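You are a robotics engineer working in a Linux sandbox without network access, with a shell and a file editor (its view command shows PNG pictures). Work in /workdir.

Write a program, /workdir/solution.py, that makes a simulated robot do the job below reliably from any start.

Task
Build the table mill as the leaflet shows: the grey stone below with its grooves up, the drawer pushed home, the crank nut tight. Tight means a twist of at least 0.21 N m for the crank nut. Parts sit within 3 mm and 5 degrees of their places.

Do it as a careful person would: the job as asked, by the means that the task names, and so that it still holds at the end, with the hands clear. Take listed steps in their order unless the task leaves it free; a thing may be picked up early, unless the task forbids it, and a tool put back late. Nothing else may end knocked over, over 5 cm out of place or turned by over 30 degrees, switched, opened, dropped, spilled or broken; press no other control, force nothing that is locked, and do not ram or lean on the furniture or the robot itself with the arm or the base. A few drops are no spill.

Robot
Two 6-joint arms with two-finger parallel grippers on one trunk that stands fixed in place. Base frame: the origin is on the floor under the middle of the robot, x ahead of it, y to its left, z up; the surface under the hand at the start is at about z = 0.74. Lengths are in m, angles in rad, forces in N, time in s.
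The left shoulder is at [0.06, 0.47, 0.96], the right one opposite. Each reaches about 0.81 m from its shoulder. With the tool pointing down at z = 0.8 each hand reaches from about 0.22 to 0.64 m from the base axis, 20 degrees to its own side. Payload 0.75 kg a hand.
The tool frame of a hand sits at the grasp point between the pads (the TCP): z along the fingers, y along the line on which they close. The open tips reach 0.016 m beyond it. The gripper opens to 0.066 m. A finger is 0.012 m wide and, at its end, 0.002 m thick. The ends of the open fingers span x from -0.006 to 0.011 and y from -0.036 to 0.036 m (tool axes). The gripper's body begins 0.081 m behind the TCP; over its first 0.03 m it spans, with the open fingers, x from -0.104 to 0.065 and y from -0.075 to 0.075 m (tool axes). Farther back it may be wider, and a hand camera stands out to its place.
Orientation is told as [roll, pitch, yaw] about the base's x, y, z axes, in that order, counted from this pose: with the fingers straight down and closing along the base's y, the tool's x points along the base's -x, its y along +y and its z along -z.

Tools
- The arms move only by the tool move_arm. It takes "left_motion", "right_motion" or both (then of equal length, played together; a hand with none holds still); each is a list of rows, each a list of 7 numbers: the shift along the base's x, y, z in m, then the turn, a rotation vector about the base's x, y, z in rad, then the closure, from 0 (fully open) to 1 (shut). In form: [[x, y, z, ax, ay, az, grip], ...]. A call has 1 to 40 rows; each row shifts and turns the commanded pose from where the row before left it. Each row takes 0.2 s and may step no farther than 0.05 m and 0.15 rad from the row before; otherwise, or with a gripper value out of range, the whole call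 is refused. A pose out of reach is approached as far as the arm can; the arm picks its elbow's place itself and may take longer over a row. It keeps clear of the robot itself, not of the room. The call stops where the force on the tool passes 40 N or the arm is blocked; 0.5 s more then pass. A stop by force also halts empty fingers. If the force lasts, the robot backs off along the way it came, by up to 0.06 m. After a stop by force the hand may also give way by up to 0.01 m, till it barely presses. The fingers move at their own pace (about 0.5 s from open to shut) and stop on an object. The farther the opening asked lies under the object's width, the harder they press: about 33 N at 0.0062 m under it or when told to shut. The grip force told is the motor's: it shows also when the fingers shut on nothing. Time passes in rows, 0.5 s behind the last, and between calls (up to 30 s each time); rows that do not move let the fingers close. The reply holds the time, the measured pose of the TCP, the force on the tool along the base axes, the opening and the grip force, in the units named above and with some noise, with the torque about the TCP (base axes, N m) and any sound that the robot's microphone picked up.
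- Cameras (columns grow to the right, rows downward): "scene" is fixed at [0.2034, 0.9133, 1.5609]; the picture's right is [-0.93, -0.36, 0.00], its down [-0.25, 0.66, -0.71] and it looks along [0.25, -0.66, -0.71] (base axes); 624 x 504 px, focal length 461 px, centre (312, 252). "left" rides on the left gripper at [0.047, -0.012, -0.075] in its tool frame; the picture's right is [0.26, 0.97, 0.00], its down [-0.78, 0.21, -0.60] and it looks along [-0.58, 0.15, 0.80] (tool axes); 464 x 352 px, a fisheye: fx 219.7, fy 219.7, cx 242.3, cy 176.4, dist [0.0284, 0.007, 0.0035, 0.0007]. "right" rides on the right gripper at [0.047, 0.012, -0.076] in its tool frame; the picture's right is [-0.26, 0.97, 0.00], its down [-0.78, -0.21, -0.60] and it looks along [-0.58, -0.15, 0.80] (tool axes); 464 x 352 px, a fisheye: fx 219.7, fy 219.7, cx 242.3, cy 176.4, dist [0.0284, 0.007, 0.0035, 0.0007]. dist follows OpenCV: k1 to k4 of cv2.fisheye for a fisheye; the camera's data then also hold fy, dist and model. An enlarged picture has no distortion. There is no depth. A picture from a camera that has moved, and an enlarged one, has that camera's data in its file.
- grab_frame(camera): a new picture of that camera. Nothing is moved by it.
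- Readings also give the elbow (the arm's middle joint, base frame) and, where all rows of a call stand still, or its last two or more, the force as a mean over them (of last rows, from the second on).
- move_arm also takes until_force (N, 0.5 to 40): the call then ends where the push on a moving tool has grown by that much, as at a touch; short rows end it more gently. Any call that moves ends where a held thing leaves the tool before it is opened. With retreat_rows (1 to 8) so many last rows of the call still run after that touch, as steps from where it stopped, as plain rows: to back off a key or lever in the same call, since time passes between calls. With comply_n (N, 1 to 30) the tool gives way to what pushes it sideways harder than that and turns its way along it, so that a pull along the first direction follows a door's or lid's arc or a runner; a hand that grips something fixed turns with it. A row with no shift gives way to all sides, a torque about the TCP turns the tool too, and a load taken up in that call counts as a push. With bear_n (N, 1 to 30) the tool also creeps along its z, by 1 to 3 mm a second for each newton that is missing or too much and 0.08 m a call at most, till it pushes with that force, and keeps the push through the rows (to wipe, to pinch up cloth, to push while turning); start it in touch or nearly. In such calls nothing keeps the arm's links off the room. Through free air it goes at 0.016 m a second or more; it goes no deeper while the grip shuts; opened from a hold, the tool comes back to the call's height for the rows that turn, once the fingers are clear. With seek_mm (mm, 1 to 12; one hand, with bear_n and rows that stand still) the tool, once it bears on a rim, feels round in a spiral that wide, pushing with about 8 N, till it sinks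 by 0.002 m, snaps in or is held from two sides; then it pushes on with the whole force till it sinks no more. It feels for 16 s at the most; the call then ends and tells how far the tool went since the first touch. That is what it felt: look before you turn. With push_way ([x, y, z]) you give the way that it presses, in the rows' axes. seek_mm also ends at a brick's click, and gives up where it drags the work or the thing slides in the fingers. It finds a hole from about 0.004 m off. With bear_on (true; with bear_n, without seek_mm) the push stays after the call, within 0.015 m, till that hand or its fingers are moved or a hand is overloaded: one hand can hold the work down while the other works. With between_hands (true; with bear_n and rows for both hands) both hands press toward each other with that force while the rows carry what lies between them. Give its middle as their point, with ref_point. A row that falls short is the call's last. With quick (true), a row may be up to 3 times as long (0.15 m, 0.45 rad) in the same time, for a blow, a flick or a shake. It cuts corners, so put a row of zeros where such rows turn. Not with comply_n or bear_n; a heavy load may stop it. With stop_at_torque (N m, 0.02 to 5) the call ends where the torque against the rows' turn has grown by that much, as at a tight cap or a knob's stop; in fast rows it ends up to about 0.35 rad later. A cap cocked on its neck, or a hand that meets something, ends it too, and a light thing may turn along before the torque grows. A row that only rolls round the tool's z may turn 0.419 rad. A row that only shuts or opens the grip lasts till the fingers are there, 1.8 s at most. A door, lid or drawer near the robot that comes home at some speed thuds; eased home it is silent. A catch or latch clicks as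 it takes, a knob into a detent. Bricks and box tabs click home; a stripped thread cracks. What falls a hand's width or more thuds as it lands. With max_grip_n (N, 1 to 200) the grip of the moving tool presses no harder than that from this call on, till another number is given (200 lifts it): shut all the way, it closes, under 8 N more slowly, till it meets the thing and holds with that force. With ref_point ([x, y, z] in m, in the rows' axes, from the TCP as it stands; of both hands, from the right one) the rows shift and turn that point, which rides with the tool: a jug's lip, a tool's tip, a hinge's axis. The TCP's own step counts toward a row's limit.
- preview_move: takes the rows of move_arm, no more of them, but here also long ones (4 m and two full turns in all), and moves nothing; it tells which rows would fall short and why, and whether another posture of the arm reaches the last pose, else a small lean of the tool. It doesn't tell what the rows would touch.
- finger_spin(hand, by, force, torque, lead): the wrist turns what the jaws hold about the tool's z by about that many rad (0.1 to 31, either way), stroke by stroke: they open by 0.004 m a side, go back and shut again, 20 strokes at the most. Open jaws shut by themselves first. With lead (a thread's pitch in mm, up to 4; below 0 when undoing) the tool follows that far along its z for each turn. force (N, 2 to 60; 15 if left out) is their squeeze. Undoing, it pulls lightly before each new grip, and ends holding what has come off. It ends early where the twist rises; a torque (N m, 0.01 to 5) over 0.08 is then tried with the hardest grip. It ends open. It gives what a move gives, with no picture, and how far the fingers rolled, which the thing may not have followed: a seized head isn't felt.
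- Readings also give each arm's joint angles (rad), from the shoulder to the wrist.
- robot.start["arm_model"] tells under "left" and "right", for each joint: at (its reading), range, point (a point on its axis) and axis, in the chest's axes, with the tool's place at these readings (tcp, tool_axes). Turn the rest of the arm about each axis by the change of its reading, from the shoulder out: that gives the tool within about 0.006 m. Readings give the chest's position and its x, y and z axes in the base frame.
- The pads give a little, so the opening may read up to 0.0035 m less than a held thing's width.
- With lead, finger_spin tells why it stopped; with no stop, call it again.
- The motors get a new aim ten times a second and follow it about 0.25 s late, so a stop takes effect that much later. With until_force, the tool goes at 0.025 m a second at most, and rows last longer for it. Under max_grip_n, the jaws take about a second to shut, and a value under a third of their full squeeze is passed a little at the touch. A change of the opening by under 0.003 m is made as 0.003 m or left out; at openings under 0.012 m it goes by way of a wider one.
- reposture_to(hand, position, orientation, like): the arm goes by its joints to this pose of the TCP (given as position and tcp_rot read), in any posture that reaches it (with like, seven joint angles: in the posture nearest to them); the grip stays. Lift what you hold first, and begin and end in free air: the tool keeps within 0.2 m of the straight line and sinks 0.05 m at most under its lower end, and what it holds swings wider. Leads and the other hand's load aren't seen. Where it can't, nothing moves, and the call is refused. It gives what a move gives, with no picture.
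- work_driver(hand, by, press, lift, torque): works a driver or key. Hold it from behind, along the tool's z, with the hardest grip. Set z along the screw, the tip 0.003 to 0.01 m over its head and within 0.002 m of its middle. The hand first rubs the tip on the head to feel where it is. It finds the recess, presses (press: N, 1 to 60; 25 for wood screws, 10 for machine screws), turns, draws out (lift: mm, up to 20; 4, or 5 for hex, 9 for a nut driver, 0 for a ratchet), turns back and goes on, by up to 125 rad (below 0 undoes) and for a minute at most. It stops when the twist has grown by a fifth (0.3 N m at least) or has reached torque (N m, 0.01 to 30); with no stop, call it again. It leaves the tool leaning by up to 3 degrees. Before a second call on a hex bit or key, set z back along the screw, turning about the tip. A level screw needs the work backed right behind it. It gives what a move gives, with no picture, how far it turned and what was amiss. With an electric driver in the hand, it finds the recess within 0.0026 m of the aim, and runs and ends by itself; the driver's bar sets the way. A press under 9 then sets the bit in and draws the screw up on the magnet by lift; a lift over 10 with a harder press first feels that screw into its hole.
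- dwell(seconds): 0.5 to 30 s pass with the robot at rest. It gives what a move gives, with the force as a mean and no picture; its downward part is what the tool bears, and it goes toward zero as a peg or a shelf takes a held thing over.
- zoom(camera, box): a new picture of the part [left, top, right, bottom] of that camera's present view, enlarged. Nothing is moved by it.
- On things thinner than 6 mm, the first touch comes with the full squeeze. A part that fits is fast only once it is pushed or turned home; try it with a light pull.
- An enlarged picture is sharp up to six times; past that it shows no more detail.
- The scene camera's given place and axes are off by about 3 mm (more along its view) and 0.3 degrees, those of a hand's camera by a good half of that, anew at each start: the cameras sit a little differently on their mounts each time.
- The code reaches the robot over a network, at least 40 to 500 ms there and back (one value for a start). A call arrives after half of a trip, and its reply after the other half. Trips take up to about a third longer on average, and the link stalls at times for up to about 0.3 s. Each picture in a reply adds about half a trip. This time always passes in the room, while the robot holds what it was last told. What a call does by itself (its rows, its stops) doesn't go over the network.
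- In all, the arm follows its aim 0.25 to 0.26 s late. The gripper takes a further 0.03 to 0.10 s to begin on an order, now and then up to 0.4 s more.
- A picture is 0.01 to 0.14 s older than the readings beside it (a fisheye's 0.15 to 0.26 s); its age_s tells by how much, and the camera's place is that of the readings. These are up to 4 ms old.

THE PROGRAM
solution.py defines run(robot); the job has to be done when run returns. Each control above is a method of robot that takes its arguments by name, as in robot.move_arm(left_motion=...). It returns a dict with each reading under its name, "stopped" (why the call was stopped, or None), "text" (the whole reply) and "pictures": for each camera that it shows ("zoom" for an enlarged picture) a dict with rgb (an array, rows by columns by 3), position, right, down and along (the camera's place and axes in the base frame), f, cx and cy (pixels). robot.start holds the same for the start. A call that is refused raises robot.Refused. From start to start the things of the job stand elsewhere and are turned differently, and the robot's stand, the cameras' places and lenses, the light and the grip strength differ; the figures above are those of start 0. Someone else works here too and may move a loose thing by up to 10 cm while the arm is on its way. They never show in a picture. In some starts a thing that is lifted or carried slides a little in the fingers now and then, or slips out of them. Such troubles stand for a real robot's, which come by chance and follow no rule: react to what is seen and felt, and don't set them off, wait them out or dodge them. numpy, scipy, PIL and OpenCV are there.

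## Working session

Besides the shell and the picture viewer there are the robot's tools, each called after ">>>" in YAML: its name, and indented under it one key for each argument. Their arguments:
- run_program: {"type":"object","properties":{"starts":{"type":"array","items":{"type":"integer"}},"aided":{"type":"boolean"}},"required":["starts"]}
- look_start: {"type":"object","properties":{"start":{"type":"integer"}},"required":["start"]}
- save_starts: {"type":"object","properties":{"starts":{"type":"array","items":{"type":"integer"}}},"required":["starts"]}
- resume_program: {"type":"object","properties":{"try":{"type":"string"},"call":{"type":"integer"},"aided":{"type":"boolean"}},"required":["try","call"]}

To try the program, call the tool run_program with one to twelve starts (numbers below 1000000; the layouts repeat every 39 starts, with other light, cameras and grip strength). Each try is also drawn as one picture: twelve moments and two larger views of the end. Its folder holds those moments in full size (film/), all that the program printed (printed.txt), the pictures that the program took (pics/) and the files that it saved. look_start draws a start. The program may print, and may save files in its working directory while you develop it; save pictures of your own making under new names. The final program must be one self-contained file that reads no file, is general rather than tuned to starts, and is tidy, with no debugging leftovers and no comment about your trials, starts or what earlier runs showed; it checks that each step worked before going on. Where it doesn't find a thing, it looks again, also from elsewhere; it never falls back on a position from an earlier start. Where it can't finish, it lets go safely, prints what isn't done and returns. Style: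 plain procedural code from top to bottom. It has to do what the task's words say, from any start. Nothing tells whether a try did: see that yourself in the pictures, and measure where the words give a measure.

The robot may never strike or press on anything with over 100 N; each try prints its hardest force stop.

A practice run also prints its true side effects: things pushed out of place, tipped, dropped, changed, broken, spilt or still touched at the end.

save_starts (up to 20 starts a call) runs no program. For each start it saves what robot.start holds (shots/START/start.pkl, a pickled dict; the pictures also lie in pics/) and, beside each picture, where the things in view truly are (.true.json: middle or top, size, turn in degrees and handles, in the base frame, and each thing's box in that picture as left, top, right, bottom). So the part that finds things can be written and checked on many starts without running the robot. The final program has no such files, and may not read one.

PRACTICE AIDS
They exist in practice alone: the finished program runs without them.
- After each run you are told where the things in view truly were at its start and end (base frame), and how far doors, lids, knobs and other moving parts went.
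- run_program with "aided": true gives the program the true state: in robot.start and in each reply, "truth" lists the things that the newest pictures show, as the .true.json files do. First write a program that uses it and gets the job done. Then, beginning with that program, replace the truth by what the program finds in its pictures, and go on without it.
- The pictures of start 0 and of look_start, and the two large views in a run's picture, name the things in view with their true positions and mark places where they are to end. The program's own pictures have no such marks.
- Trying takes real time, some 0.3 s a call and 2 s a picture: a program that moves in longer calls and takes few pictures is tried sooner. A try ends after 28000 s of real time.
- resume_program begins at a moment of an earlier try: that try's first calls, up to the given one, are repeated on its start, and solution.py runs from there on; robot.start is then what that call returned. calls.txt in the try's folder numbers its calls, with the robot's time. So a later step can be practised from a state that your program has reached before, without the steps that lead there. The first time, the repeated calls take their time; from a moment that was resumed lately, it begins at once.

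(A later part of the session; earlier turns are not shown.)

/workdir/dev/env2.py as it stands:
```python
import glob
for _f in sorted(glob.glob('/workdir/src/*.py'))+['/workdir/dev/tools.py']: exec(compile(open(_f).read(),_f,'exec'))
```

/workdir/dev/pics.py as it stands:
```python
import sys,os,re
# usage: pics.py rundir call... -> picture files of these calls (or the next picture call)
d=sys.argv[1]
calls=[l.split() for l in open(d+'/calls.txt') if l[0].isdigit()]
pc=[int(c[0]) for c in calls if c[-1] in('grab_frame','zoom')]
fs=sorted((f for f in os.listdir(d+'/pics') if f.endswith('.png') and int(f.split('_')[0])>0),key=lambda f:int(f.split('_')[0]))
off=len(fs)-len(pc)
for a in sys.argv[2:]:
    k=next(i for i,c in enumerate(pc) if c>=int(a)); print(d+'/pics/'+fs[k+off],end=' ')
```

```bash
cd /workdir; cat src/55_find.py src/20_models.py | cut -c1-200
```

```text
# ---------------------------------------------------------------- finding things

TILE = 0.135    # half the side of a square of the table that is searched in one picture


def grid(centre, span, spacing):
    steps = np.arange(-span, span + spacing / 2, spacing)
    x, y = np.meshgrid(centre[0] + steps, centre[1] + steps)
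    return np.c_[x.ravel(), y.ravel(), np.full(x.size, MAT_TOP)]


def beyond_mat(points):
    """The level way from the mat to each point."""
    m, T = MESH['mat'], PLACE['mat']
    local = apply(inv(T), points) - m['centre']
    return (local - np.clip(local, -m['half'], m['half'])) * [1, 1, 0] @ T[:3, :3].T


def rests(name):
    """The orientations in which a thing can lie on a level top, the upright one first."""
    m = MESH[kind(name)]
    planes = ConvexHull(m['V']).equations
    feet = m['mass_centre'] - planes[:, :3] * (planes @ np.r_[m['mass_centre'], 1])[:, None]
    steady = (feet @ planes[:, :3].T + planes[:, 3]).max(1) < 1e-6
    downs = [-UP]
    for down in planes[steady, :3]:
        if (twins(name)[:, :3, :3] @ down @ np.transpose(downs)).max() < np.cos(15 * DEG):
            downs.append(down)
    return [turn_between(unit(down + [1e-6, 0, 0]), -UP) for down in downs]


def laid(m, R, spots):
    """Poses of a thing that lies over the spots: on the mat, on the table, or tipped over the mat's edge."""
    V = (m['V'] - m['mass_centre']) @ R.T
    height = -V[:, 2].min()
    out = beyond_mat(spots)
    foot = norm(out)[:, None] + unit(out) @ V[V[:, 2] < 3 * MM - height].T
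    off = norm(out) > 0
    tipped = off & (foot.min(1) < 0)
    angle = tipped * np.arcsin((MAT_TOP - TABLE_TOP) / np.maximum(foot.max(1), 0.02))
    tip = Rotation.from_rotvec(np.cross(UP, unit(out)) * angle[:, None]).as_matrix()
    T = np.tile(np.eye(4), (len(spots), 1, 1))
    T[:, :3, :3] = tip @ R
    T[:, :3, 3] = spots - out + (tip @ (out + height * UP - R @ m['mass_centre'])[..., None])[..., 0]
    T[off & ~tipped, 2, 3] -= MAT_TOP - TABLE_TOP
    return T


def votes(pic, bodies, poses, spacing):
    """How well the picture's edges agree with the bodies (in their own frame) at each of some alike poses."""
    T = poses[len(poses) // 2]
    points, along = outline(dict(pic, robot=[], valid=np.ones((1, 1))), [(m, T @ X) for m, X in bodies], [], 1, 70)
    normals = linearise(pic, points, along, T[:3, 3])[1]
    points = poses[:, :3, :3] @ apply(inv(T), points).T + poses[:, :3, 3:]
    width = 0.6 * spacing * pic['f'] / norm(T[:3, 3] - pic['T'][:3, 3])
    spread = 2 if width < 2.5 else 3 if width < 4 else 5
    return edge_votes(pic, project(pic, points.transpose(0, 2, 1)), normals, spread)


def guesses(name, pic, area, orientations):
    """The likeliest poses of a thing in a square of the table, given by its middle and half its side."""
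    m = MESH[kind(name)]
    spacing = np.clip(m['radius'] / 8, 3 * MM, 7 * MM)
    spots = grid(*area, spacing)
    spots = spots[(norm(beyond_mat(spots)) < 0.12) & (norm(spots[:, :1] - 0.46) < 0.27)]
    found = []
    for R in orientations if len(spots) else []:
        fold = FOLD[kind(name)] if abs(R[2, 2]) > 0.99 else 1
        turns = 1 if fold == ROUND else int(2 * np.pi / fold * m['radius'] / (1.4 * spacing)) + 1
        for yaw in np.arange(turns) * 2 * np.pi / fold / turns:
            poses = laid(m, rot_z(yaw) @ R, spots)
            score = votes(pic, [(m, np.eye(4))], poses, spacing)
            for _ in range(4):
                best = score.argmax()
                found.append((score[best], poses[best]))
                score[norm(spots - spots[best]) < 0.5 * m['radius']] = -1
    return found


def lying_prior(name, T, shift=3 * MM):
    """How far a thing that lies near T may be from it."""
    m = MESH[kind(name)]
    over_edge = norm(beyond_mat(apply(T, m['V']))).max() > 0.4 * m['radius']
    tilt, height = (0.12, 3 * MM) if over_edge else (0.04, 1.5 * MM) if lean(T) > 0.2 else (0.01, 1 * MM)
    yaw = 0 if FOLD[kind(name)] == ROUND and lean(T) < 0.1 else shift / m['radius']
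    return spread_of([shift, shift, height], [tilt, tilt, yaw])


def shows(pic, point):
    eye = pic['T'][:3, 3]
    return in_view(pic, point) and norm(point - eye) < 0.0018 * pic['f'] and not hidden(eye, point[None], pic['robot'])[0]


def judged(name, T, pics):
    """A guess drawn onto the edges of pictures from up to four places: its merit, its pose and the thing's name."""
    m, used = MESH[kind(name)], []
    centre = apply(T, m['centre'])
    for pic in sorted(pics, key=lambda p: norm(p['T'][:3, 3] - centre) / p['f']):
        if len(used) < 4 and all(norm((pic['T'] - p['T'])[:3, 3]) > 0.05 for p in used) and shows(pic, centre):
            used.append(pic)
    fit = refine(used, [(m, T)], all_but(name), centre, lying_prior(name, T), np.zeros(6), (4, 2.5, 1.5, 1), 200)
    merit = fit['score'] * fit['count'] / (fit['count'] + 20) - 0.1 * (len(used) < 2)
    return merit, facing(name, fit['motion'] @ T, used), name


def finds(name, pics, upright):
    """The best fits of a thing anywhere in the pictures' areas."""
    orientations = rests(name)[:1] if upright else rests(name)[1:]
    found = [g for pic in pics for area in pic['areas'] for g in guesses(name, pic, area, orientations)]
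    m, kept = MESH[kind(name)], []
    for _, T in sorted(found, key=lambda g: -g[0]):
        alike = sum(norm(apply(T, m['centre']) - apply(K, m['centre'])) < 0.6 * m['radius'] for K in kept)
        if len(kept) < 12 and alike < 3 and not clashes(name, T):
            kept.append(T)
    return [judged(name, T, pics) for T in kept]


def clashes(name, T):
    """Whether the thing, at T, would stand where something else is known to be."""
    m = MESH[kind(name)]
    points = apply(T, dots(m, 5 * MM))
    for other, X in all_but(name, 'mat'):
        if norm(apply(X, other['centre']) - apply(T, m['centre'])) < other['radius'] + m['radius']:
            inside = (np.abs(apply(inv(X), points) - other['centre']) < other['half'] - 4 * MM).all(1)
            if inside.any() and np.mean(tree(other).query(apply(inv(X), points[inside]))[0] < 9 * MM) * inside.mean() > 0.3:
                return True
    return False


def accept(found, least=0.4):
    """Takes the best fits that don't get in each other's way."""
    for score, T, name in sorted(found, key=lambda f: -f[0]):
        if score > least and name not in PLACE and not clashes(name, T):
            PLACE[name] = T


def unexplained(pic):
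    """The picture without the edges of the things whose places are known."""
    known = np.zeros_like(pic['valid'])
    known[nearest_pixels(pic, project(pic, outline(pic, all_but(), [], 1.5, 8000)[0]))] = 1
    return dict(pic, gain=pic['gain'] * (1 - cv2.dilate(known, np.ones((3, 3)))), maps={})


def missing():
    return [name for name in STEPS if name not in PLACE]


def find_in(pics, upright=True):
    """Looks for the missing parts, upright or fallen, in the pictures. Returns the doubtful finds too."""
    fresh = [unexplained(pic) for pic in pics if missing()]
    found = [f for name in missing() for f in finds(name, fresh, upright)]
    accept(found)
    return found


def locate(pic, bodies, centre, yaws):
    """The best level pose near centre for the bodies, of which the first is the base, and its score."""
    spots = grid(centre, 0.3, 8 * MM)
    fits = []
    for yaw in yaws:
        poses = shifted(np.tile(pose(R=rot_z(yaw)), (len(spots), 1, 1)), spots)
        score = votes(pic, bodies, poses, 10 * MM) + votes(pic, bodies[:1], poses, 10 * MM)
        for T in poses[np.argsort(-score)[:2]]:
            fit = refine([pic], [(m, T @ X) for m, X in bodies], [], T[:3, 3],
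                         spread_of([0.01, 0.01, 0.002], [0.004, 0.004, 0.02]), np.zeros(6), (4, 2, 1))
            fits.append((fit['score'], fit['motion'] @ T))
    return max(fits, key=lambda f: f[0])


def levelled(T):
    return pose([*T[:2, 3], MAT_TOP], rot_z(heading(T[:3, 0])))


def find_kit():
    """Finds the base with its mat and stands, and sets the scene camera right by them."""
    kit = dict(base=np.eye(4), mat=np.eye(4), rack=pose([-0.175, -0.395, 0]), block=pose([-0.175, 0.365, 0]))
    score, T = locate(snap('scene'), [(MESH[name], X) for name, X in kit.items()], [0.55, 0.05],
                      np.arange(-9, 10, 1.5) * DEG)
    if score < 0.25:
        raise Setback('the base is not to be seen')
    PLACE.update({name: levelled(T) @ X for name, X in kit.items()})
    RIG['scene']['T'] = levelled(T) @ inv(T) @ RIG['scene']['T']


def find_base():
    """Finds the base again, however far it has slid."""
    if not check_base():
        names = ['base'] + RIG['mounted']
        score, T = locate(snap('scene'), [(m, inv(PLACE['base']) @ X) for m, X in bodies_of(names)],
                          PLACE['base'][:3, 3], np.arange(-60, 61, 3) * DEG)
        if score > 0.4:
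            motion = levelled(T) @ inv(PLACE['base'])
            PLACE.update({name: motion @ PLACE[name] for name in names})
            check_base()


def tile_centres():
    """The middles of squares that cover the mat and the table round it."""
    return [apply(PLACE['mat'], [x, y, 0]) for x in (-0.165, 0.105) for y in (-0.445, -0.175, 0.095, 0.365)]


def scene_tiles():
    pics = [(snap('scene', centre + 0.02 * UP, TILE + 0.075), centre) for centre in tile_centres()]
    return [dict(pic, areas=[(centre, TILE)]) for pic, centre in pics if pic]


def with_areas(pic):
    """A hand's picture, with the squares of the table that it shows."""
    centres = np.concatenate([grid(centre, TILE / 2, TILE) for centre in tile_centres()])
    return dict(pic, areas=[(centre, TILE / 2) for centre in centres if shows(pic, centre)])


def calibrate_scene(pics):
    fit = refine(pics, bodies_of(FIXTURES), all_but(*FIXTURES), PLACE['base'][:3, 3], spread_of(0.003, 0.005),
                 np.zeros(6), (3, 2, 1, 1))
    RIG['scene']['T'] = inv(fit['motion']) @ RIG['scene']['T']
    for pic in pics:
        pic['T'] = RIG['scene']['T']


# ---------------------------------------------------------------- the kit

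TABLE_TOP = 0.740
MAT_TOP = 0.752
QUARTERS = [rot_z(k * np.pi / 2) for k in range(4)]
HALF_TURN = QUARTERS[2]
LEG_HOLES = [(68, -68), (68, 68), (-68, 68), (-68, -68)]
STUD = (0, -140)


def nut_solid():
    a = np.arange(36) * np.pi / 18
    lobes = 13.9 + 1.15 * np.cos(6 * a)
    rings = [(8.8, 0), (8.8, 6.7), (lobes, 6.7), (lobes, 17.8), (4.6, 17.8), (4.6, 0)]
    return skin([np.c_[r * np.cos(a), r * np.sin(a), a * 0 + z] for r, z in rings], 'brass', True)


def frame_solids():
    half = [box(-80, 80, 57, 79, 0, 12, 'maple'), box(26, 38, -57, 57, 0, 12, 'maple'),
            box(-26, 26, 26, 38, 0, 12, 'maple'), hole(68, 68, 12, 6), hole(-68, 68, 12, 6)]
    return half + [placed(s, HALF_TURN) for s in half]


KNOB = placed(lathe([(3.5, 25), (6, 37), (5, 39.2)], 'brass', 16), rot_y(-np.pi / 2), (0, 0, 16.5))
MESH = dict(
    base=mesh(box(-85, 85, -85, 85, 44, 60, 'oak'), box(-85, 85, -174.5, 85, 0, 8, 'oak'),
              box(-83, 83, 27.7, 83, 8, 44, 'oak'), box(-83, 83, -83, -27.7, 8, 44, 'oak'),
              box(-31.7, 31.7, -171.3, -85, 8, 60, 'oak'), box(-155, -85, -40, 40, 0, 8, 'oak'),
              box(-154, -85, 27.5, 37, 8, 15.3, 'walnut', 3), box(-154, -85, -37, -27.5, 8, 15.3, 'walnut', 3),
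              *[hole(x, y, 60, 5.5) for x, y in LEG_HOLES],
              *[placed(box(64, 76, -18, 18, 60, 68, 'walnut', 3), R) for R in QUARTERS],
              lathe([(13.5, 60), (13.5, 65), (11.4, 68), (7, 68), (5.3, 66), (5.3, 60)], 'brass', hollow=True),
              lathe([(14, 60), (14, 66)], 'brass', at=STUD), lathe([(4, 66), (4, 97), (2.8, 98)], 'steel', 16, STUD)),
    mat=mesh(box(-245, 105, -515, 425, -12, 0, 'mat')),
    rack=mesh(box(-17, 17, -92, 92, 0, 14, 'walnut')),
    block=mesh(box(-17, 17, -17, 17, 0, 24.6, 'oak')),
    drawer=mesh(skin([rectangle(-25.2, 38.8, -26, 26, z, inset) for z, inset in ((0, 0), (32, 0), (32, 4), (3, 4))],
                     'maple'), KNOB),
    knob=mesh(KNOB),
    bed=mesh(lathe([(50, 0), (50, 9), (50, 17.4), (50, 24), (14.2, 24), (14.2, 0)],
                   ['grey', 'iron'] + ['grey'] * 4, 40, hollow=True)),
    spindle=mesh(lathe([(3.5, 0), (5, 2), (5, 62), (3.5, 64)], 'steel', 16)),
    rynd=mesh(lathe([(24, 0), (24, 2), (16, 2), (16, 11), (13.5, 14), (5.5, 14), (5.5, 0)], 'iron', hollow=True)),
    runner=mesh(lathe([(50, 0), (50, 11.2), (50, 21.6), (50, 30), (16.5, 30), (16.5, 0)],
                      ['cream', 'iron'] + ['cream'] * 4, 40, hollow=True)),
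    case=mesh(lathe([(63, 0), (63, 74), (26, 74), (26, 64), (56, 64), (56, 0)], 'maple', 8, hollow=True),
              *[lathe([(63.8, z), (63.8, z + 5.5), (62, z + 5.5), (62, z)], 'brass', 8, hollow=True)
                for z in (14.5, 52.5)]),
    damsel=mesh(lathe([(9.4, 0), (9.4, 12), (6.8, 16), (6.8, 28.4), (8.9, 30), (8.9, 53), (7, 55)], 'brass', 16)),
    leg=mesh(lathe([(3, 0), (5, 3), (5, 15), (8.9, 15), (8.9, 24), (8.3, 26), (8.3, 104), (8.9, 106),
                    (8.9, 115), (5, 115), (5, 127), (3, 130)], 'walnut', 16)),
    frame=mesh(*frame_solids()),
    hopper=mesh(lathe([(22, 0), (25, 4), (25, 14), (32, 14), (32, 18), (29, 18), (48, 56), (48, 72), (44, 72),
                       (44, 56), (8, 7), (8, 0)], 'walnut', 4, hollow=True)),
    lid=mesh(box(-49, 49, -49, 49, 7.5, 11.6, 'maple'), box(-40, 40, -40, 40, 0, 7.5, 'maple'),
             lathe([(8.9, 11.6), (8.9, 28), (6, 31)], 'walnut', 16)),
    crank=mesh(lathe([(13, 0), (13, 14), (4.6, 14), (4.6, 0)], 'iron', hollow=True),
               box(10, 59, -6.6, 6.6, 0.5, 8, 'iron'),
               prism([(-10, 7.5), (-37.6, 18.4), (-43.6, 0), (-37.6, -18.4), (-10, -7.5)], 0.5, 13.7, 'iron'),
               lathe([(7.8, 8), (7.8, 43), (5.3, 46)], 'red', 16, (53, 0))),
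    nut=mesh(nut_solid()))

# The leaflet's order. For each part: its seat on the base (mm), and the heights over the seat (mm) at which it is
# free of everything and at which its fit begins. The drawer's seat is on its runners, the nut's on top of its thread.
STEPS = dict(drawer=((-127, 0, 8), 8, 8), bed=((0, 0, 60), 8, 8), spindle=((0, 0, 44), 40, 24),
             rynd=((0, 0, 84), 24, 24), runner=((0, 0, 86), 22, 12), case=((0, 0, 60), 64, 8),
             damsel=((0, 0, 98), 36, 10),
             **{f'leg{k + 1}': ((x, y, 45), 15, 15) for k, (x, y) in enumerate(LEG_HOLES)},
             frame=((0, 0, 160), 15, 15), hopper=((0, 0, 158), 17, 14), crank=((*STUD, 66), 32, 32),
             lid=((0, 0, 223), 8, 8), nut=((*STUD, 87.5), 10.5, 10.5))
DRAWER_HOME = (-58, 0, 8)
NUT_HOME = (*STUD, 80)

# What a part is slipped onto where that has some play: the things, and the height of their tips (mm).
BEARERS = dict(rynd=(['spindle'], 64), runner=(['rynd'], 14), damsel=(['spindle'], 64),
               frame=(['leg1', 'leg2', 'leg3', 'leg4'], 130))

# For each kind of part: how far out its fit reaches (mm), and how far askew it may go in and be let go (rad).
FITS = dict(drawer=(30, 0.04), bed=(14, 0.04), spindle=(5, 0.025), rynd=(6, 0.04), runner=(16, 0.04), case=(60, 0.04),
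            damsel=(9, 0.025), leg=(9, 0.018), frame=(96, 0.016), hopper=(25, 0.04), crank=(5, 0.03), lid=(40, 0.04),
            nut=(5, 0.04))
SLIM = ('spindle', 'damsel', 'leg')
HEAVY = ('bed', 'runner', 'case')

# In how many turns about its upright axis a part looks the same; ROUND stands for any.
ROUND = 24
FOLD = dict(drawer=1, bed=ROUND, spindle=ROUND, rynd=ROUND, runner=ROUND, case=8, damsel=ROUND, leg=ROUND, frame=2,
            hopper=4, lid=4, crank=1, nut=6)

# Where the fingers may pinch a part: the middle, the heading of the closing line in degrees (None: upright), the
# width, how far the tips reach past the middle, and a cost for the less firm holds.
PINCHES = dict(
    drawer=[((x, 0, 25), 90, 52, 6, 0.1) for x in (-14, 7, 28)]
    + [((x, y, 26), 90, 4, 6, 0.3) for x in (-5, 18) for y in (-24, 24)]
    + [((x, 0, 28), 0, 4, 5, 0.5) for x in (-23.2, 36.8)],
    bed=[((0, 32, 22), 90, 39, 11, 0)],
    spindle=[((0, 0, z), 90, 10, depth, cost) for z, depth, cost in ((54, 7, 0), (44, 7, 0.2), (50, 2, 1))],
    rynd=[((0, 0, 10), 90, 32, 4.5, 0)],
    runner=[((0, 33, 28), 90, 36, 9, 0)],
    case=[((0, 44.5, 71), 90, 38, 8.5, 0)],
    damsel=[((0, 0, z), 90, 18, depth, cost) for z, depth, cost in ((47, 7, 0), (38, 7, 0.3), (7, 7, 0.5), (46, 4, 0.6))],
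    leg=[((0, 0, z), 90, 17, 9, 0) for z in (35, 50, 65, 80, 95)] + [((0, 0, z), 90, 17, 4, 0.8) for z in (55, 75)],
    frame=[((x, 68, 7), 90, 22, 5, abs(x) / 100) for x in (-52, 0, 52)]
    + [((32, y, 7), 0, 12, 5, abs(y) / 150) for y in (-44, 0, 44)] + [((0, 32, 7), 90, 12, 5, 0)],
    hopper=[((x, 46, 65), 90, 4, 6, abs(x) / 50) for x in (-20, 0, 20)] + [((0, 0, 7), 90, 50, 6, 0.3)],
    lid=[((0, 0, 22), a, 18, 6, 0) for a in range(0, 90, 15)],
    crank=[((0, 0, 9), a, 26, 6, 0) for a in (60, 75, 90, 105, 120)] + [((-33, 0, 8), 90, 33, 5, 1.5)]
    + [((24, 0, 5), 90, 13, 3, 1.0)] + [((53, 0, 30), a, 16, 8, 1 + 2 * np.sin(a * DEG)) for a in range(0, 180, 15)],
    nut=[((0, 0, 13), 90, 26, 5, 0)])


# ---------------------------------------------------------------- the robot's shape

def finger_meshes(side):
    """A finger's end, whose edges are known exactly, and the rest of it."""
    flip = np.diag([1, side, 1])
    joint = rectangle(-17.6, 16.8, 4.4, 21.8, -28)
    end = mesh(placed(skin([joint, rectangle(-1.6, 8.5, -0.1, 1, 16)], 'hand'), flip), grain=2)
    lengthwise = (end['V'][end['E']][:, :, 2] > -20 * MM).any(1)
    end.update({key: end[key][lengthwise] for key in ('E', 'sides', 'drawn')})
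    rest = [rectangle(-22, 22, 6, 27, -85), rectangle(-28, 29, 6, 27, -56), rectangle(-24, 29, 5, 27, -43), joint]
    return end, mesh(placed(skin(rest, 'hand'), flip), grain=6)


FINGER = {side: finger_meshes(side) for side in (1, -1)}
PALM = mesh(box(-24, 22, -76, 76, -112, -81, 'hand'), box(-28, 28, -25, 25, -215, -112, 'hand'),
            box(-105, -24, -23, 23, -122, -81, 'hand'), grain=10)
CAMERA_MOUNT = mesh(box(22, 65, -24, 24, -88, -70, 'hand'), grain=7)
LINK = mesh(lathe([(34, -25), (34, 300)], 'hand', 8), grain=20)
PEDESTAL = mesh(lathe([(105, -220), (105, -60), (60, -60), (60, 40)], 'hand', 8), grain=20)
```

```bash
cd /workdir; cat tmp/insp.py; cat dev/mock.py | head -80; cat dev/hooks.py; ls runs | tail -12; df -h . | tail -1
```

```text
exec(open('dev/mock.py').read())
import glob,re,subprocess
res={}
for d in sorted(glob.glob('runs/037_*')):
    L=open(d+'/log.txt').read().split('\n')
    for i,l in enumerate(L):
        m=re.match(r'\[(\d+) .*> (mount|tighten)',l)
        if m and 'check_base' in L[i-1]:
            load_state(f'{d}/dbg/state_{m[1]}.pkl')
            f=subprocess.run(['python3','dev/pics.py',d,m[1]],capture_output=True,text=True).stdout.split()[0]
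            p=load_pic(f); p['T']=RIG['scene']['T']; p['robot']=robot_in_view('scene')
            for n in RIG['mounted']:
                fit=align([p],[(MESH[kind(n)],PLACE[n])],all_but(n),middle(n),spread_of(1*MM,.01),0)
                res.setdefault(kind(n),[]).append((fit['score'],fit['count'],share_seen('scene',n),d[9:],m[1]))
for k,v in res.items():
    v=[x for x in v if x[1]>=30]; v.sort(); print(k,len(v),'median %.2f'%np.median([x[0] for x in v]),*['%.2f/%d/%.2f %s:%s'%x for x in v[:4]])
exec(open('/workdir/dev/env2.py').read())
NAME={'flour drawer':'drawer','bed stone':'bed','mill spindle':'spindle','iron rynd':'rynd','runner stone':'runner','stone case':'case','brass damsel':'damsel','turned leg':'leg','hopper frame':'frame','mill hopper':'hopper','hopper lid':'lid','crank handle':'crank','crank nut':'nut'}
YAW0={'drawer':90,'frame':90}
class Fake: pass
def load_start(s):
    r=Fake(); r.start=pickle.load(open(f'/workdir/shots/{s}/start.pkl','rb')); PLACE.clear(); connect(r); return r
def true_places(s):
    ts=truth(s); sp=[t for t in ts if t['name']=='mill spindle'][0]['centre']; off=np.r_[sp[0]-.35,sp[1]-.52,0]
    B=pose(np.array([.525,.155,.752])+off)
    out=dict(base=B,mat=B,rack=B@pose([-.175,-.395,0]),block=B@pose([-.175,.365,0]))
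    keep=dict(PLACE); PLACE.update(out)
    for k in range(4): out[f'leg{k+1}']=out['rack']@pose([0,.075-.05*k,0])
    for t in ts:
        n=NAME[t['name']]
        if n=='leg': continue
        m=MESH[n]; R=rot_z((t['yaw']+YAW0.get(n,0))*DEG)
        if t['tilt']>45: R=R@min(rests(n),key=lambda R:abs(np.degrees(np.arccos(R[2,2]))-t['tilt']))
        c=np.r_[t['centre'][:2],.752]+R@(m['mass_centre']-m['centre'])*[1,1,0]
        out[n]=laid(m,R,c[None])[0] if t['tilt'] else pose(np.r_[t['centre'][:2],.752]-R@(m['centre']*[1,1,0]),R)
    PLACE.clear(); PLACE.update(keep)
    return out
def load_state(path):
    s = pickle.load(open(path, 'rb')); ARM.update(s['ARM']); PLACE.clear(); PLACE.update(s['PLACE']); RIG.update(s['RIG'])
def load_pic(path):
    d=json.load(open(path[:-4]+'.json')); d=d.get('camera',d) if isinstance(d.get('camera'),dict) else d
    d['rgb']=np.array(Image.open(path).convert('RGB')); p=picture(d); p['image']=d['rgb']; cam=path.split('_')[-1][:-4]
    if cam in ARM:
        take_reading(cam,p['T']@inv(ARM[cam]['told_mount'])); p['T']=lens_of(cam)['T']; p['robot']=robot_in_view(cam)
    return p


# ---- development hooks
import os, sys, time, pickle, copy, traceback
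os.makedirs('dbg', exist_ok=True)
np.set_printoptions(precision=1, suppress=True, linewidth=200)
cv2.setNumThreads(1)
DEV = dict(n=0, t=0.0, log=open('log.txt', 'w'), depth=0, k=0, cpu=time.process_time())
def fmt(x): return '[' + ' '.join(f'{v:.1f}'.replace('-0.0', '0').replace('.0', '') for v in x) + ']' if isinstance(x, np.ndarray) and x.ndim == 1 else str(x)
def log(*a):
    DEV['log'].write(f"[{DEV['n']} {DEV['t']:.0f} {time.process_time() - DEV['cpu']:.0f}]" + ' ' * DEV['depth'] + ' ' + ' '.join(' '.join(map(fmt, a)).split()) + '\n'); DEV['log'].flush()
class Proxy:
    def __init__(s, r): s.r = r; s.start = r.start; s.Refused = r.Refused
    def __getattr__(s, name):
        f = getattr(s.r, name)
        def call(**k):
            r = f(**k); DEV['n'] += 1; DEV['t'] = r.get('t', DEV['t'])
            if name not in ('grab_frame', 'zoom'):
                DEV['g'] = max(r['left_gripper_force'], r['right_gripper_force'])
                extra = [l for l in r['text'].split('\n') if l and not l.startswith(('t:', 'left_', 'right_', 'chest')) and 'joints allow' not in l and 'stops so far' not in l]
                if extra or r['stopped']: log('REPLY', r['stopped'], extra)
            if DEV.get('until', 1e9) < DEV['t']: raise RuntimeError('time')
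            return r
        return call
def traced(name, show=None, state=False):
    f = globals()[name]
    def g(*a, **k):
        if state: save_state(name)
        log('>', name, *[x for x in a if isinstance(x, (str, float, int))]); DEV['depth'] += 1
        try: r = f(*a, **k)
        except Setback as e: log('! Setback', e); raise
        finally: DEV['depth'] -= 1
        if show: log('<', name, show(r, *a, **k))
        return r
    globals()[name] = g
def flat(t): return [y for x in t for y in flat(x)] if isinstance(t, tuple) else [t]
def quiet(name, show):
    f = globals()[name]
    def g(*a, **k):
        n = DEV['n']; r = f(*a, **k); log(name, f"({DEV['n'] - n})", *flat(show(r, *a, **k))); return r
    globals()[name] = g
def save_state(tag):
    rig = {k: v for k, v in RIG.items() if k not in ('robot', 'scene')}
    slim = lambda p: {k: v for k, v in p.items() if k in ('T', 'f', 'dist', 'c', 'valid', 'robot') and k != 'robot'}
    pickle.dump(dict(ARM={h: dict(a, lens=slim(a['lens'])) for h, a in ARM.items()}, PLACE=PLACE, RIG=dict(rig, scene=slim(RIG['scene']))), open(f"dbg/state_{DEV['n']}.pkl", 'wb'))
def overlay(pic, bodies, others, tag, crop=None):
    im = np.clip(255 * (pic['rgb'] / 255) ** 0.8, 0, 255).astype(np.uint8)
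    im = cv2.resize(im, None, fx=2, fy=2, interpolation=cv2.INTER_CUBIC)
    for B, O, col in ((others, bodies, (0, 200, 255)), (bodies, others, (0, 255, 0))):
        if B:
            u = ((project(pic, outline(pic, B, O, gap=2, most=1500)[0]) + .5) * 2).astype(int)
            ok = (u[:, 0] >= 0) & (u[:, 1] >= 0) & (u[:, 0] < im.shape[1]) & (u[:, 1] < im.shape[0]); im[u[ok, 1], u[ok, 0]] = col
    if pic.get('camera') != 'scene': im = im[::-1, ::-1]
    cv2.imwrite(f"dbg/{DEV['n']:04d}_{tag}_{pic.get('camera')}.jpg", im[..., ::-1], [1, 85])
_picture = picture
def picture(d): return dict(_picture(d), rgb=d['rgb'])
_align = align
def align(*a, **k):
    DEV['fit'] = _align(*a, **k); return DEV['fit']
_measure = measure
def measure(name, pics, prior, *a, **k):
    T0 = PLACE[name]; c = MESH[kind(name)]['centre']; r = _measure(name, pics, prior, *a, **k); T = PLACE[name]
    each = [refine([p], [(MESH[kind(name)], T)], all_but(name), apply(T0, c), prior * 1e-3, np.zeros(prior.shape[1]), (1,), 300) for p in pics]
    score = sum(e['support'] for e in each) / max(1, sum(e['count'] for e in each))
    log('measure', name, r, f"score {score:.2f}", ' '.join(f"{p['camera'][0]}:{e['score']:.2f}/{e['count']}" for p, e in list(zip(pics, each))[:4]), 'moved', difference(T @ pose(c), T0 @ pose(c)) * 1e3)
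    if DRAW or not r or score < 0.52:
        for p in pics[:3]: overlay(p, [(MESH[kind(name)], T)], all_but(name), name)
    if name in STEPS and norm((T - seat_of(name))[:2, 3]) < 0.01: log('  OFF', name, difference(T, seat_of(name))[:5] * 1e3, 'yaw', round(np.degrees(wrap(heading((inv(seat_of(name)) @ T)[:3, 0]), 2 * np.pi / FOLD[kind(name)])), 1), holder(name) or 'free')
    return r
_calibrate = calibrate
def calibrate(pic, *a):
    h = pic['camera']; T0 = tool_pose(h); r = _calibrate(pic, *a); f = DEV['fit']
    log('calibrate', h, r, f"score {f['score']:.2f}/{f['count']}", difference(tool_pose(h), T0) * 1e3, 'r', ARM[h]['error'][12:] * 1e3)
    if not r: overlay(pic, all_but(), [], 'cal')
    return r
_send = send
def send(hand, aims, rest=0, **o):
    r = _send(hand, aims, rest, **o); a = ARM[hand]
    print(hand, a['held'], *np.r_[a['q'], a['aim'], a['slack'], a['wrench'], a['width']].round(4), file=DEV.setdefault('j', open('joints.txt', 'a')), flush=True)
    return r
def tilt_of(T): return round(np.degrees(np.arccos(-T[2, 2])))
DRAW = False
quiet('settle', lambda r, h, T, within=0, point=(0, 0, 0), *a, **k: (h, miss(h, T, point) * 1e3))
quiet('slide', lambda r, h, T, stride=0, push=0, point=(0, 0, 0), *a, **k: (h, f'left {r * 1e3:.1f}', miss(h, T, point) * 1e3, ARM[h]['wrench'][:3]))
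quiet('travel', lambda r, h, T: (h, miss(h, T, (0, 0, 0)) * 1e3))
quiet('relax', lambda r, h, *a: (h, ARM[h]['wrench'][:3]))
quiet('set_opening', lambda r, h, w, **k: (h, f"{w * 1e3:.1f} -> {ARM[h]['width'] * 1e3:.1f}"))
quiet('calibrate_mount', lambda r, h, s: (h, difference(ARM[h]['mount'], ARM[h]['told_mount']) * 1e3, DEV['fit']['score']))
quiet('plan_fetching', lambda r, name, *a: (name, round(r[0], 1), r[1] and (r[1]['hand'], 'tilt', tilt_of(PLACE[name] @ r[1]['G']), 'camz', round((PLACE[name] @ r[1]['G'])[2, 0], 2), 'w', round(r[1]['width'] * 1e3, 1), 'at', r[1]['G'][:3, 3] * 1e3)))
_check_base = check_base
def check_base():
    T = PLACE['base']; r = _check_base(); log('check_base', f"{DEV['fit']['score']:.2f}/{DEV['fit']['count']}", difference(PLACE['base'], T)[[0, 1, 5]] * 1e3); return r
_accept = accept
def accept(found, least=0.4):
    _accept(found, least)
    for name in sorted({f[2] for f in found}):
        if name not in PLACE or max(f[0] for f in found if f[2] == name) < 0.5: log('finds', name, name in PLACE, *[f"{s:.2f}@{(apply(T, MESH[kind(name)]['centre'])[:2] * 1e3).round()}" for s, T, n in sorted(found, key=lambda f: -f[0]) if n == name][:5])
for _n in ('survey', 'take', 'hand_over', 'set_down', 'push_drawer', 'tighten', 'take_stock', 'put_away'): traced(_n, state=_n != 'survey')
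quiet('all_in_place', lambda r: r)
quiet('plan_strokes', lambda r: (r[0], 'tilt', tilt_of(r[1]), 'az', round(np.degrees(heading(r[1][:3, 2]))), 'camz', round(r[1][2, 0], 2)))
_follow = follow
def follow(hand, path, rest=0, **o):
    _follow(hand, path, rest, **o); a = ARM[hand]
    if rest == 2: log('swing', len(path), 'az', round(np.degrees(heading(tool_pose(hand)[:3, 2]))), 'TZ', round((a['wrench'][3:] + np.cross((tool_pose(hand) - PLACE['nut'])[:3, 3], a['wrench'][:3]))[2], 2), 'w', round(a['width'] * 1e3, 1), 'g', DEV.get('g'), (tool_pose(hand) - PLACE['nut'])[:3, 3] * 1e3, a['wrench'][:3])
traced('mount', state=True)
_print = print
def print(*a, **k):
    if 'file' not in k: log('PRINT', *a)
    _print(*a, **k)
QUIET = True
_run = run
def run(robot):
    try: (main if 'main' in globals() else _run)(Proxy(robot))
    except Exception: log(traceback.format_exc()); _print(traceback.format_exc()[-300:])
    import resource; save_state('end'); log('END', 'MB', resource.getrusage(0).ru_maxrss // 1024)
def restore(robot, path):
    s = pickle.load(open(path, 'rb')); ARM.update(s['ARM']); PLACE.update(s['PLACE']); RIG.update(mounted=[], lost={}, whim=0.0); RIG.update(s['RIG'], robot=robot); DEV['n'] = int(path.split('_')[-1][:-4])
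036_start178
036_start23
036_start39
037_start0
037_start100
037_start11
037_start14
037_start23
037_start26
037_start3
037_start31
037_start8
/dev/vda        252G  6.3G   75G   8% /
```

```bash
cd /workdir; cat src/40_arm.py src/75_finish.py
```

```text
# ---------------------------------------------------------------- the arms

UPPER_ARM, FOREARM, HAND_LENGTH, ELBOW_BEND = 0.3058, 0.3000, 0.1997, 0.1960
FULL_OPENING = 0.066
TOOL_DOWN = np.diag([-1.0, 1.0, -1.0])
OTHER = dict(left='right', right='left')
JOINT_ENDS = np.array([[-3.0, -1.78, 0.45, -3.0, 0.03, -3.0], [3.0, 1.21, 3.05, 3.0, 2.18, 3.0]])
FRICTION = np.array([3.8, 11.0, 5.0, 2.5, 1.8, 3.0]) * 1e-3    # how far a joint trails its aim, rad
SPRING = 450                                                   # of the tool, up and down, N / m
PACE = 0.005                                                   # a row's step near things, m

# What separates the true tool from its reading: six joint offsets, a shift of the arm, a shift of the tool, and a
# remainder (shift, turn) that holds only near the present posture.
ERROR_SPREAD = np.r_[0.010, 0.015, 0.015, [0.04] * 3, [0.008] * 3, [0.002] * 3, [0.0009] * 3, [0.003] * 3]

ARM = {}       # hand -> what is known of that arm
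PLACE = {}     # name of a thing -> its pose
RIG = {}       # the robot, the scene camera, and how far the job has got


class Setback(Exception):
    """A step did not go as meant, and has to be planned anew."""


class Slip(Setback):
    """The fingers lost what they gripped."""


def chain(hand, q):
    """The tool's pose, and the joints' places and axes, at joint angles q."""
    shoulder = ARM[hand]['shoulder']
    waist = rot_z(q[0])
    elbow = shoulder + waist @ rot_y(q[1] + ELBOW_BEND)[:, 2] * UPPER_ARM
    forearm = waist @ rot_y(q[1] + q[2])
    wrist = elbow + forearm[:, 2] * FOREARM
    rolled = forearm @ rot_z(q[3])
    R = rolled @ rot_y(q[4]) @ rot_z(q[5])
    return (pose(wrist + R[:, 2] * HAND_LENGTH, R), np.array([shoulder, shoulder, elbow, wrist, wrist, wrist]),
            np.array([UP, waist[:, 1], waist[:, 1], forearm[:, 2], rolled[:, 1], R[:, 2]]))


def solve(hand, p, R):
    """Joint angles for (arrays of) tool positions and orientations; out of reach, the arm is stretched."""
    w = p - R[..., 2] * HAND_LENGTH - ARM[hand]['shoulder']
    waist = np.arctan2(w[..., 1], w[..., 0])
    elbow = np.arccos(np.clip(((w * w).sum(-1) - UPPER_ARM ** 2 - FOREARM ** 2) / (2 * UPPER_ARM * FOREARM), -1, 1))
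    upper = (np.arctan2(np.hypot(w[..., 0], w[..., 1]), w[..., 2])
             - np.arctan2(FOREARM * np.sin(elbow), UPPER_ARM + FOREARM * np.cos(elbow)))
    c, s = np.cos(waist)[..., None], np.sin(waist)[..., None]
    out, y = c * R[..., 0, :] + s * R[..., 1, :], c * R[..., 1, :] - s * R[..., 0, :]
    c, s = np.cos(upper + elbow)[..., None], np.sin(upper + elbow)[..., None]
    x, z = c * out - s * R[..., 2, :], s * out + c * R[..., 2, :]
    return np.stack([waist, upper - ELBOW_BEND, elbow + ELBOW_BEND, np.arctan2(y[..., 2], x[..., 2]),
                     np.arccos(np.clip(z[..., 2], -1, 1)), np.arctan2(z[..., 1], -z[..., 0])], -1)


def jacobian(hand, q, point):
    _, places, axes = chain(hand, q)
    return np.c_[np.cross(axes, point - places), axes].T


def tool_pose(hand, q=None):
    """Where the tool truly is when the joints read q."""
    error = ARM[hand]['error']
    T = chain(hand, (ARM[hand]['q'] if q is None else q) + error[:6])[0]
    return pose(T[:3, 3] + error[6:9] + T[:3, :3] @ error[9:12] + error[12:15], rot(error[15:]) @ T[:3, :3])


def joints_for(hand, T):
    """What the joints read when the tool is truly at T (one pose or an array of them)."""
    error = ARM[hand]['error']
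    R = rot(-error[15:]) @ T[..., :3, :3]
    return solve(hand, T[..., :3, 3] - error[6:9] - R @ error[9:12] - error[12:15], R) - error[:6]


def hand_bodies(T, width, camera=True):
    fingers = [(m, T @ pose([0, side * width / 2, 0])) for side in (1, -1) for m in FINGER[side]]
    return fingers + [(PALM, T)] + [(CAMERA_MOUNT, T)] * camera


def link_bodies(hand, q):
    shoulder, _, elbow, wrist = chain(hand, q + ARM[hand]['error'][:6])[1][:4] + ARM[hand]['error'][6:9]
    return [(LINK, pose(a, turn_between(UP, unit(b - a)))) for a, b in ((shoulder, elbow), (elbow, wrist))]


def arm_bodies(hand, q=None):
    q = ARM[hand]['q'] if q is None else q
    return hand_bodies(tool_pose(hand, q), ARM[hand]['width']) + link_bodies(hand, q)


def carry_along(hand):
    if ARM[hand]['held']:
        PLACE[ARM[hand]['held']] = tool_pose(hand) @ ARM[hand]['in_hand']


def take_reading(hand, T):
    """Notes the tool's read pose. The error's remainder fades with the way that the arm has gone."""
    arm = ARM[hand]
    q = solve(hand, T[:3, 3], T[:3, :3])
    way = norm(q - arm['q'])
    keep = np.r_[np.ones(12), np.full(6, np.exp(-way / 0.7 - min(10 * way, 0.06)))]
    arm['error'] = arm['error'] * keep
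    arm['doubt'] = arm['doubt'] * np.outer(keep, keep) + np.diag((1 - keep ** 2) * ERROR_SPREAD ** 2)
    arm['q'] = q
    carry_along(hand)


def read_pose(reply, hand):
    turn = Rotation.from_euler('xyz', reply[hand + '_tcp_rot']).as_matrix()
    return pose(reply[hand + '_position'], turn @ TOOL_DOWN)


def note(reply):
    for hand, arm in ARM.items():
        take_reading(hand, read_pose(reply, hand))
        arm['width'] = reply[hand + '_width']
        force = reply.get(hand + '_mean force', reply[hand + '_wrist_force'])
        arm['wrench'] = np.r_[force, reply[hand + '_ft_torque']]


def connect(robot):
    RIG.update(robot=robot, scene=picture(robot.start['pictures']['scene']), mounted=[], lost={}, whim=0.0)
    for hand in OTHER:
        T = read_pose(robot.start, hand)
        lens = picture(robot.start['pictures'][hand])
        ARM[hand] = dict(shoulder=np.add(robot.start['chest position'], robot.start['arm_model'][hand]['point'][1]),
                         error=np.zeros(18), doubt=np.diag(ERROR_SPREAD ** 2), slack=np.zeros(6), grip=0.0, held=None,
                         lens=lens, told_mount=inv(T) @ lens['T'], mount=inv(T) @ lens['T'])
        ARM[hand]['q'] = ARM[hand]['aim'] = solve(hand, T[:3, 3], T[:3, :3])
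    note(robot.start)


# ---------------------------------------------------------------- moving

def stretch(hand, a, b):
    """About how far any point of the hand goes between two postures."""
    way = difference(chain(hand, a)[0], chain(hand, b)[0])
    return max(norm(way[:3]) + 0.12 * norm(way[3:]), 0.12 * np.abs(a - b).max())


def send(hand, aims, rest=0, **options):
    """Leads the motors' aim through these joint angles. Returns why the arm stopped early, if it did."""
    arm = ARM[hand]
    before = chain(hand, arm['aim'])[0]
    rows = []
    for aim in aims:
        aim = np.clip(aim, *JOINT_ENDS)
        T = chain(hand, aim)[0]
        step = difference(T, before)
        count = int(max(norm(step[:3]) / 0.049, norm(step[3:]) / 0.148)) + 1
        rows += [[*(step / count).tolist(), arm['grip']]] * count
        before, arm['aim'] = T, aim
    rows += [[0, 0, 0, 0, 0, 0, arm['grip']]] * rest
    for first in range(0, len(rows), 40):
        reply = RIG['robot'].move_arm(**{hand + '_motion': rows[first:first + 40]}, **options)
        note(reply)
        if reply['stopped'] or 'out of reach' in reply['text']:
            arm.update(aim=arm['q'], slack=np.zeros(6))
            return reply['stopped'] or 'is at the end of its reach'
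    return None


def halt_if(hand, stopped):
    if stopped:
        raise (Slip if 'left the tool' in stopped else Setback)(f'the {hand} arm {stopped.split(";")[0]}')


def follow(hand, path, rest=0, **options):
    """Takes the joints through the path, allowing for their friction."""
    arm = ARM[hand]
    at, aim, aims = arm['q'], arm['aim'], []
    for q in path:
        step = q - at
        slack = np.clip(arm['slack'] + step * FRICTION / 0.0005, -FRICTION, FRICTION)
        aim = aim + step + slack - arm['slack']
        aims.append(aim)
        at, arm['slack'] = q, slack
    halt_if(hand, send(hand, aims, rest, **options))


def set_opening(hand, width, **options):
    ARM[hand]['grip'] = float(np.clip(1 - width / FULL_OPENING, 0, 1))
    send(hand, [], 1, **options)


def relax(hand, joints=1):
    """Takes the motors' aim to where the tool, as it stands, presses no more. joints: which of them yield."""
    arm = ARM[hand]
    send(hand, [arm['aim'] + joints * (arm['q'] + arm['sag'] - arm['aim'])], 1)
    arm['slack'] = arm['slack'] * (1 - joints)


def within_reach(hand, T, point):
    """The pose T, tipped about this point of the tool if that is needed to keep the elbow bent."""
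    centre, wrist = apply(T, [point, -HAND_LENGTH * UP])
    lever = np.cross(wrist - centre, unit(ARM[hand]['shoulder'] - wrist))
    for angle in np.arange(0, 0.25, 0.004):
        tipped = twist(np.r_[0, 0, 0, angle * unit(lever)], centre) @ T
        if joints_for(hand, tipped)[2] > 0.56:
            break
    return tipped


def miss(hand, T, point=(0, 0, 0)):
    """Shift of a point of the tool, and turn, that are left to reach T."""
    return difference(T @ pose(point), tool_pose(hand) @ pose(point))


def nudge(hand, T, point=(0, 0, 0), askew=0.022):
    """One short move that takes a point of the tool to where it is at T. The arm makes small turns inexactly, so
    unless the tool is more askew than that, the aim is only shifted, by what does best against the friction."""
    arm, left = ARM[hand], miss(hand, T, point)
    q, aim, slack = arm['q'], arm['aim'], arm['slack']
    if norm(left[3:]) > askew:
        follow(hand, np.linspace(q, joints_for(hand, T), int(norm(left[:3]) / PACE) + 2)[1:], 1)
        return
    aimed = chain(hand, aim)[0]
    effect = jacobian(hand, q, apply(chain(hand, q)[0], point))
    cause = np.linalg.inv(jacobian(hand, aim, aimed[:3, 3]))[:, :3]
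    rng = np.random.default_rng(0)
    bands = FRICTION * rng.uniform(0.8, 1.3, (24, 6))
    slacks = bands * np.clip(1.1 * slack / FRICTION + 0.2 * rng.normal(size=(24, 6)), -1, 1)
    shift = left[:3]
    for spread in (6, 3, 1.5, 0.7, 0.3):
        shifts = shift + spread * MM * np.r_[np.zeros((1, 3)), rng.normal(size=(200, 3))]
        leads = slacks + (shifts @ cause.T)[:, None]
        misses = ((leads - np.clip(leads, -bands, bands)) @ effect.T - left) * [1, 1, 0.5, 0.02, 0.02, 0.02]
        shift = shifts[(misses ** 2).sum((1, 2)).argmin()]
    shares = np.linspace(0, 1, int(norm(left[:3]) / PACE) + 2)[1:, None]
    halt_if(hand, send(hand, [solve(hand, p, aimed[:3, :3]) for p in aimed[:3, 3] + shares * shift], 1))
    moved, asked = arm['q'] - q, arm['aim'] - aim
    arm['slack'] = np.where((moved * asked > 0) & (np.abs(moved) > 0.005), np.sign(moved) * FRICTION,
                            np.clip(slack + asked - moved, -FRICTION, FRICTION))


def settle(hand, T, within=1.0 * MM, point=(0, 0, 0), tries=6, askew=0.022):
    """Brings the tool to T, so that this point of it is right to within that much sideways."""
    for _ in range(tries):
        left = miss(hand, T, point)
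        if norm(left[3:]) < askew and norm(left[:3] * [1, 1, 0.4]) < within:
            return
        nudge(hand, T, point, askew)


def slide(hand, T, stride=0.012, push=4.0, point=(0, 0, 0), askew=0.035):
    """Moves a point of the tool straight to where it is at T, stride by stride, unless something holds it back with
    about that force. Returns how much of the way is left."""
    way = miss(hand, T, point)[:3]
    length, direction = norm(way), unit(way)
    done, behind = 0.0, 0.0
    for _ in range(int(length / stride) + 14):
        goal = min(done + stride, length)
        nudge(hand, shifted(T, (goal - length) * direction), point, askew)
        before, done = done, length - miss(hand, T, point)[:3] @ direction
        behind = behind + goal - done if done - before < 0.6 * (goal - before) else 0.0
        if done > length - 1.2 * MM or behind * SPRING > push:
            break
    return length - done


# ---------------------------------------------------------------- the drawer and the nut

TIGHT = 0.34        # the twist that is put on the nut, N m; the task asks for 0.21
SWEEP = 44          # of one stroke on the nut, degrees
PAST_NUT = 0.038    # the opening at which the fingers swing back round the nut


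def on_base(place, yaw=0):
    return PLACE['base'] @ pose(np.array(place) * MM, rot_z(yaw * DEG))


def push_drawer():
    """Pushes the drawer home with the fingertips on either side of its knob."""
    opening, ahead = 0.026, PLACE['base'][:3, 0]
    front = apply(PLACE['drawer'], np.array([-25.2, 0, 20]) * MM)
    way = (on_base(DRAWER_HOME) - PLACE['drawer'])[:3, 3] @ ahead
    hands, others = list(ARM), fixed_bodies('drawer')
    turns = [PLACE['base'][:3, :3] @ rot_y(-tilt * DEG) @ TOOL_DOWN @ rot_z(roll) for tilt in (24, 32, 40, 48, 56)
             for roll in (0, np.pi)]
    corners = [max(np.array([[-1.6, 0, 16], [8.5, 0, 16]]) * MM, key=lambda p: R @ p @ ahead) for R in turns]
    tools = np.array([pose(front - R @ p, R) for R, p in zip(turns, corners)])
    stages = [shifted(tools, along * ahead + up * UP) for along, up in ((-0.015, 0.025), (-0.012, 0), (way, 0))]

    def check(h, k):
        return tightness(min(gap(hand_bodies(T[k], opening), others, floor=True) for T in stages)), (hands[h], k)

    plan = cheapest(np.array([np.max([strain(hand, T) for T in stages], 0) for hand in hands]), check, 16)[1]
    if plan is None:
        raise Setback('no hand can get at the drawer to push it')
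    hand, k = plan
    make_room(OTHER[hand], posed_bodies(hand, [T[k] for T in stages], opening))
    ARM[hand]['grip'] = 1 - opening / FULL_OPENING
    travel(hand, stages[0][k])
    calibrate(snap(hand))
    settle(hand, stages[1][k], 2 * MM, corners[k], 4)
    slide(hand, shifted(tools[k], -0.004 * ahead), 0.008, point=corners[k])
    if way > 0.012:
        slide(hand, shifted(tools[k], (way - 0.008) * ahead), 0.008, 5, corners[k], 0.1)
    left = slide(hand, shifted(tools[k], (way + 0.006) * ahead), 0.003, 2, corners[k], 0.1)
    PLACE['drawer'] = shifted(PLACE['drawer'], np.clip(way + 0.006 - left, 0, way) * ahead)
    slide(hand, shifted(tool_pose(hand), -0.035 * ahead + 0.015 * UP), 0.015, point=corners[k], askew=0.1)
    check_base()
    confirm('drawer', hand, [OTHER[hand], 'scene'], spread_of([4 * MM, 1 * MM, 0.5 * MM], 0.01))


def plan_strokes():
    """The hand, and its grasp on the nut, that can swing clockwise round the stud through a whole stroke."""
    hands, others, steps = list(ARM), fixed_bodies('nut'), range(SWEEP // 4 + 1)
    holds = np.array([[pose(14.5 * MM * UP, rot_z(-az * DEG) @ rot_y(-tilt * DEG) @ TOOL_DOWN @ rot_z(roll))
                       @ pose([-2.5 * MM, 0, -12 * MM]) for tilt in range(14, 39, 3) for roll in (0, np.pi)]
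                      for az in range(0, 360, 4)])
    tools, known = on_base(NUT_HOME) @ holds, {}

    def room(k, i):
        if (k, i) not in known:
            known[k, i] = gap(hand_bodies(tools[k, i], PAST_NUT), others)
        return known[k, i]

    def check(h, k, i):
        cost = 2 * tightness(min(room((k + step) % len(holds), i) for step in steps) - 1 * MM)
        if cost == np.inf:
            return cost, None
        more, away = way_out(hands[h], tools[k, i], PAST_NUT, (MESH['nut'], on_base(NUT_HOME)), others)
        return cost + more, (hands[h], holds[k, i], away)

    each = np.array([hold_costs(hand, 'nut', tools, 0.008) for hand in hands])
    plan = cheapest(np.max([np.roll(each, -step, 1) for step in steps], 0), check, 2000)[1]
    if plan is None:
        raise Setback('no hand has room to turn the nut')
    return plan


def tighten():
    """Runs the nut down its thread with a light grip, stroke by stroke, then turns it tight with a firm one."""
    hand, G, away = plan_strokes()
    arm, point = ARM[hand], inv(G)[:3, 3]
    bias = {0: np.zeros(6), SWEEP: np.zeros(6)}     # by how much the joints fall short at the ends of a stroke

    def height():
        return (PLACE['nut'] - on_base(NUT_HOME))[2, 3]

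    def tool_at(angle):
        return shifted(on_base(NUT_HOME, -angle), height() * UP) @ G

    def swing(end):
        start = -rotvec((tool_pose(hand) @ inv(tool_at(0)))[:3, :3])[2] / DEG
        shares = np.linspace(0, 1, 9)[1:]
        with suppress(Slip):
            follow(hand, [joints_for(hand, tool_at(start + s * (end - start))) + s * bias[end] for s in shares], 2)
            bias[end] += 0.6 * (joints_for(hand, tool_at(end)) - arm['q'])

    def twist_felt():
        return (arm['wrench'][3:] + np.cross((tool_pose(hand) - PLACE['nut'])[:3, 3], arm['wrench'][:3]))[2]

    def wring(wanted):
        """One stroke with the hardest grip, which ends where that twist is felt. Returns whether it was."""
        set_opening(hand, 0, max_grip_n=200)
        twists = [0.0]
        for step in np.diff([joints_for(hand, tool_at(angle)) for angle in range(0, SWEEP + 1, 4)], axis=0):
            if np.mean(twists[-2:]) < wanted:
                with suppress(Slip):
                    follow(hand, [arm['q'] + step / 2, arm['q'] + step], 2)
                twists.append(twist_felt())
        set_opening(hand, PAST_NUT)
        return np.mean(twists[-2:]) >= wanted

    def look():
        check_base()
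        turns = [twist(np.r_[0, 0, 0, angle * UP], middle('nut')) for angle in (-0.35, 0.35)]
        if not measure('nut', views('nut', hand), spread_of([0.6 * MM, 0.6 * MM, 1 * MM], [0, 0, 0.25]),
                       motions=turns):
            raise Setback('the nut is not to be made out on its stud')

    PLACE['nut'] = pose(PLACE['nut'][:3, 3], rot_z(heading(PLACE['nut'][:3, 0])))
    busy = posed_bodies(hand, [tool_at(0), tool_at(SWEEP), shifted(tool_at(0), away)], PAST_NUT)
    make_room(OTHER[hand], busy)
    arm['grip'] = 1 - PAST_NUT / FULL_OPENING
    travel(hand, shifted(tool_at(0), away))
    try:
        look()
        for share in (0.9, 0.4):
            settle(hand, shifted(tool_at(0), share * away), 2.5 * MM, point, 3)
        look()
        slide(hand, tool_at(0), 0.007, point=point)
        settle(hand, tool_at(0), 1.2 * MM, point, 3)
        friction, spare = [], 10
        for stroke in range(120):
            set_opening(hand, 0, max_grip_n=6)
            swing(SWEEP)
            friction.append(twist_felt())
            set_opening(hand, PAST_NUT)
            swing(0)
            if stroke % 4 == 0:
                look()
            spare -= height() < 2 * MM
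            if spare == 0:
                break
        else:
            raise Setback('the nut does not run down its thread')
        for stroke in range(10):
            look()
            settle(hand, tool_at(0), 1.2 * MM, point, 3)
            tight = wring(np.percentile(friction, 25) + max(TIGHT - 0.02 * stroke, 0.26))
            check_base()
            swing(0)
            if tight:
                return
        raise Setback('the nut does not get tight')
    finally:
        set_opening(hand, PAST_NUT, max_grip_n=200)
        back_away(hand, PAST_NUT, away)
```

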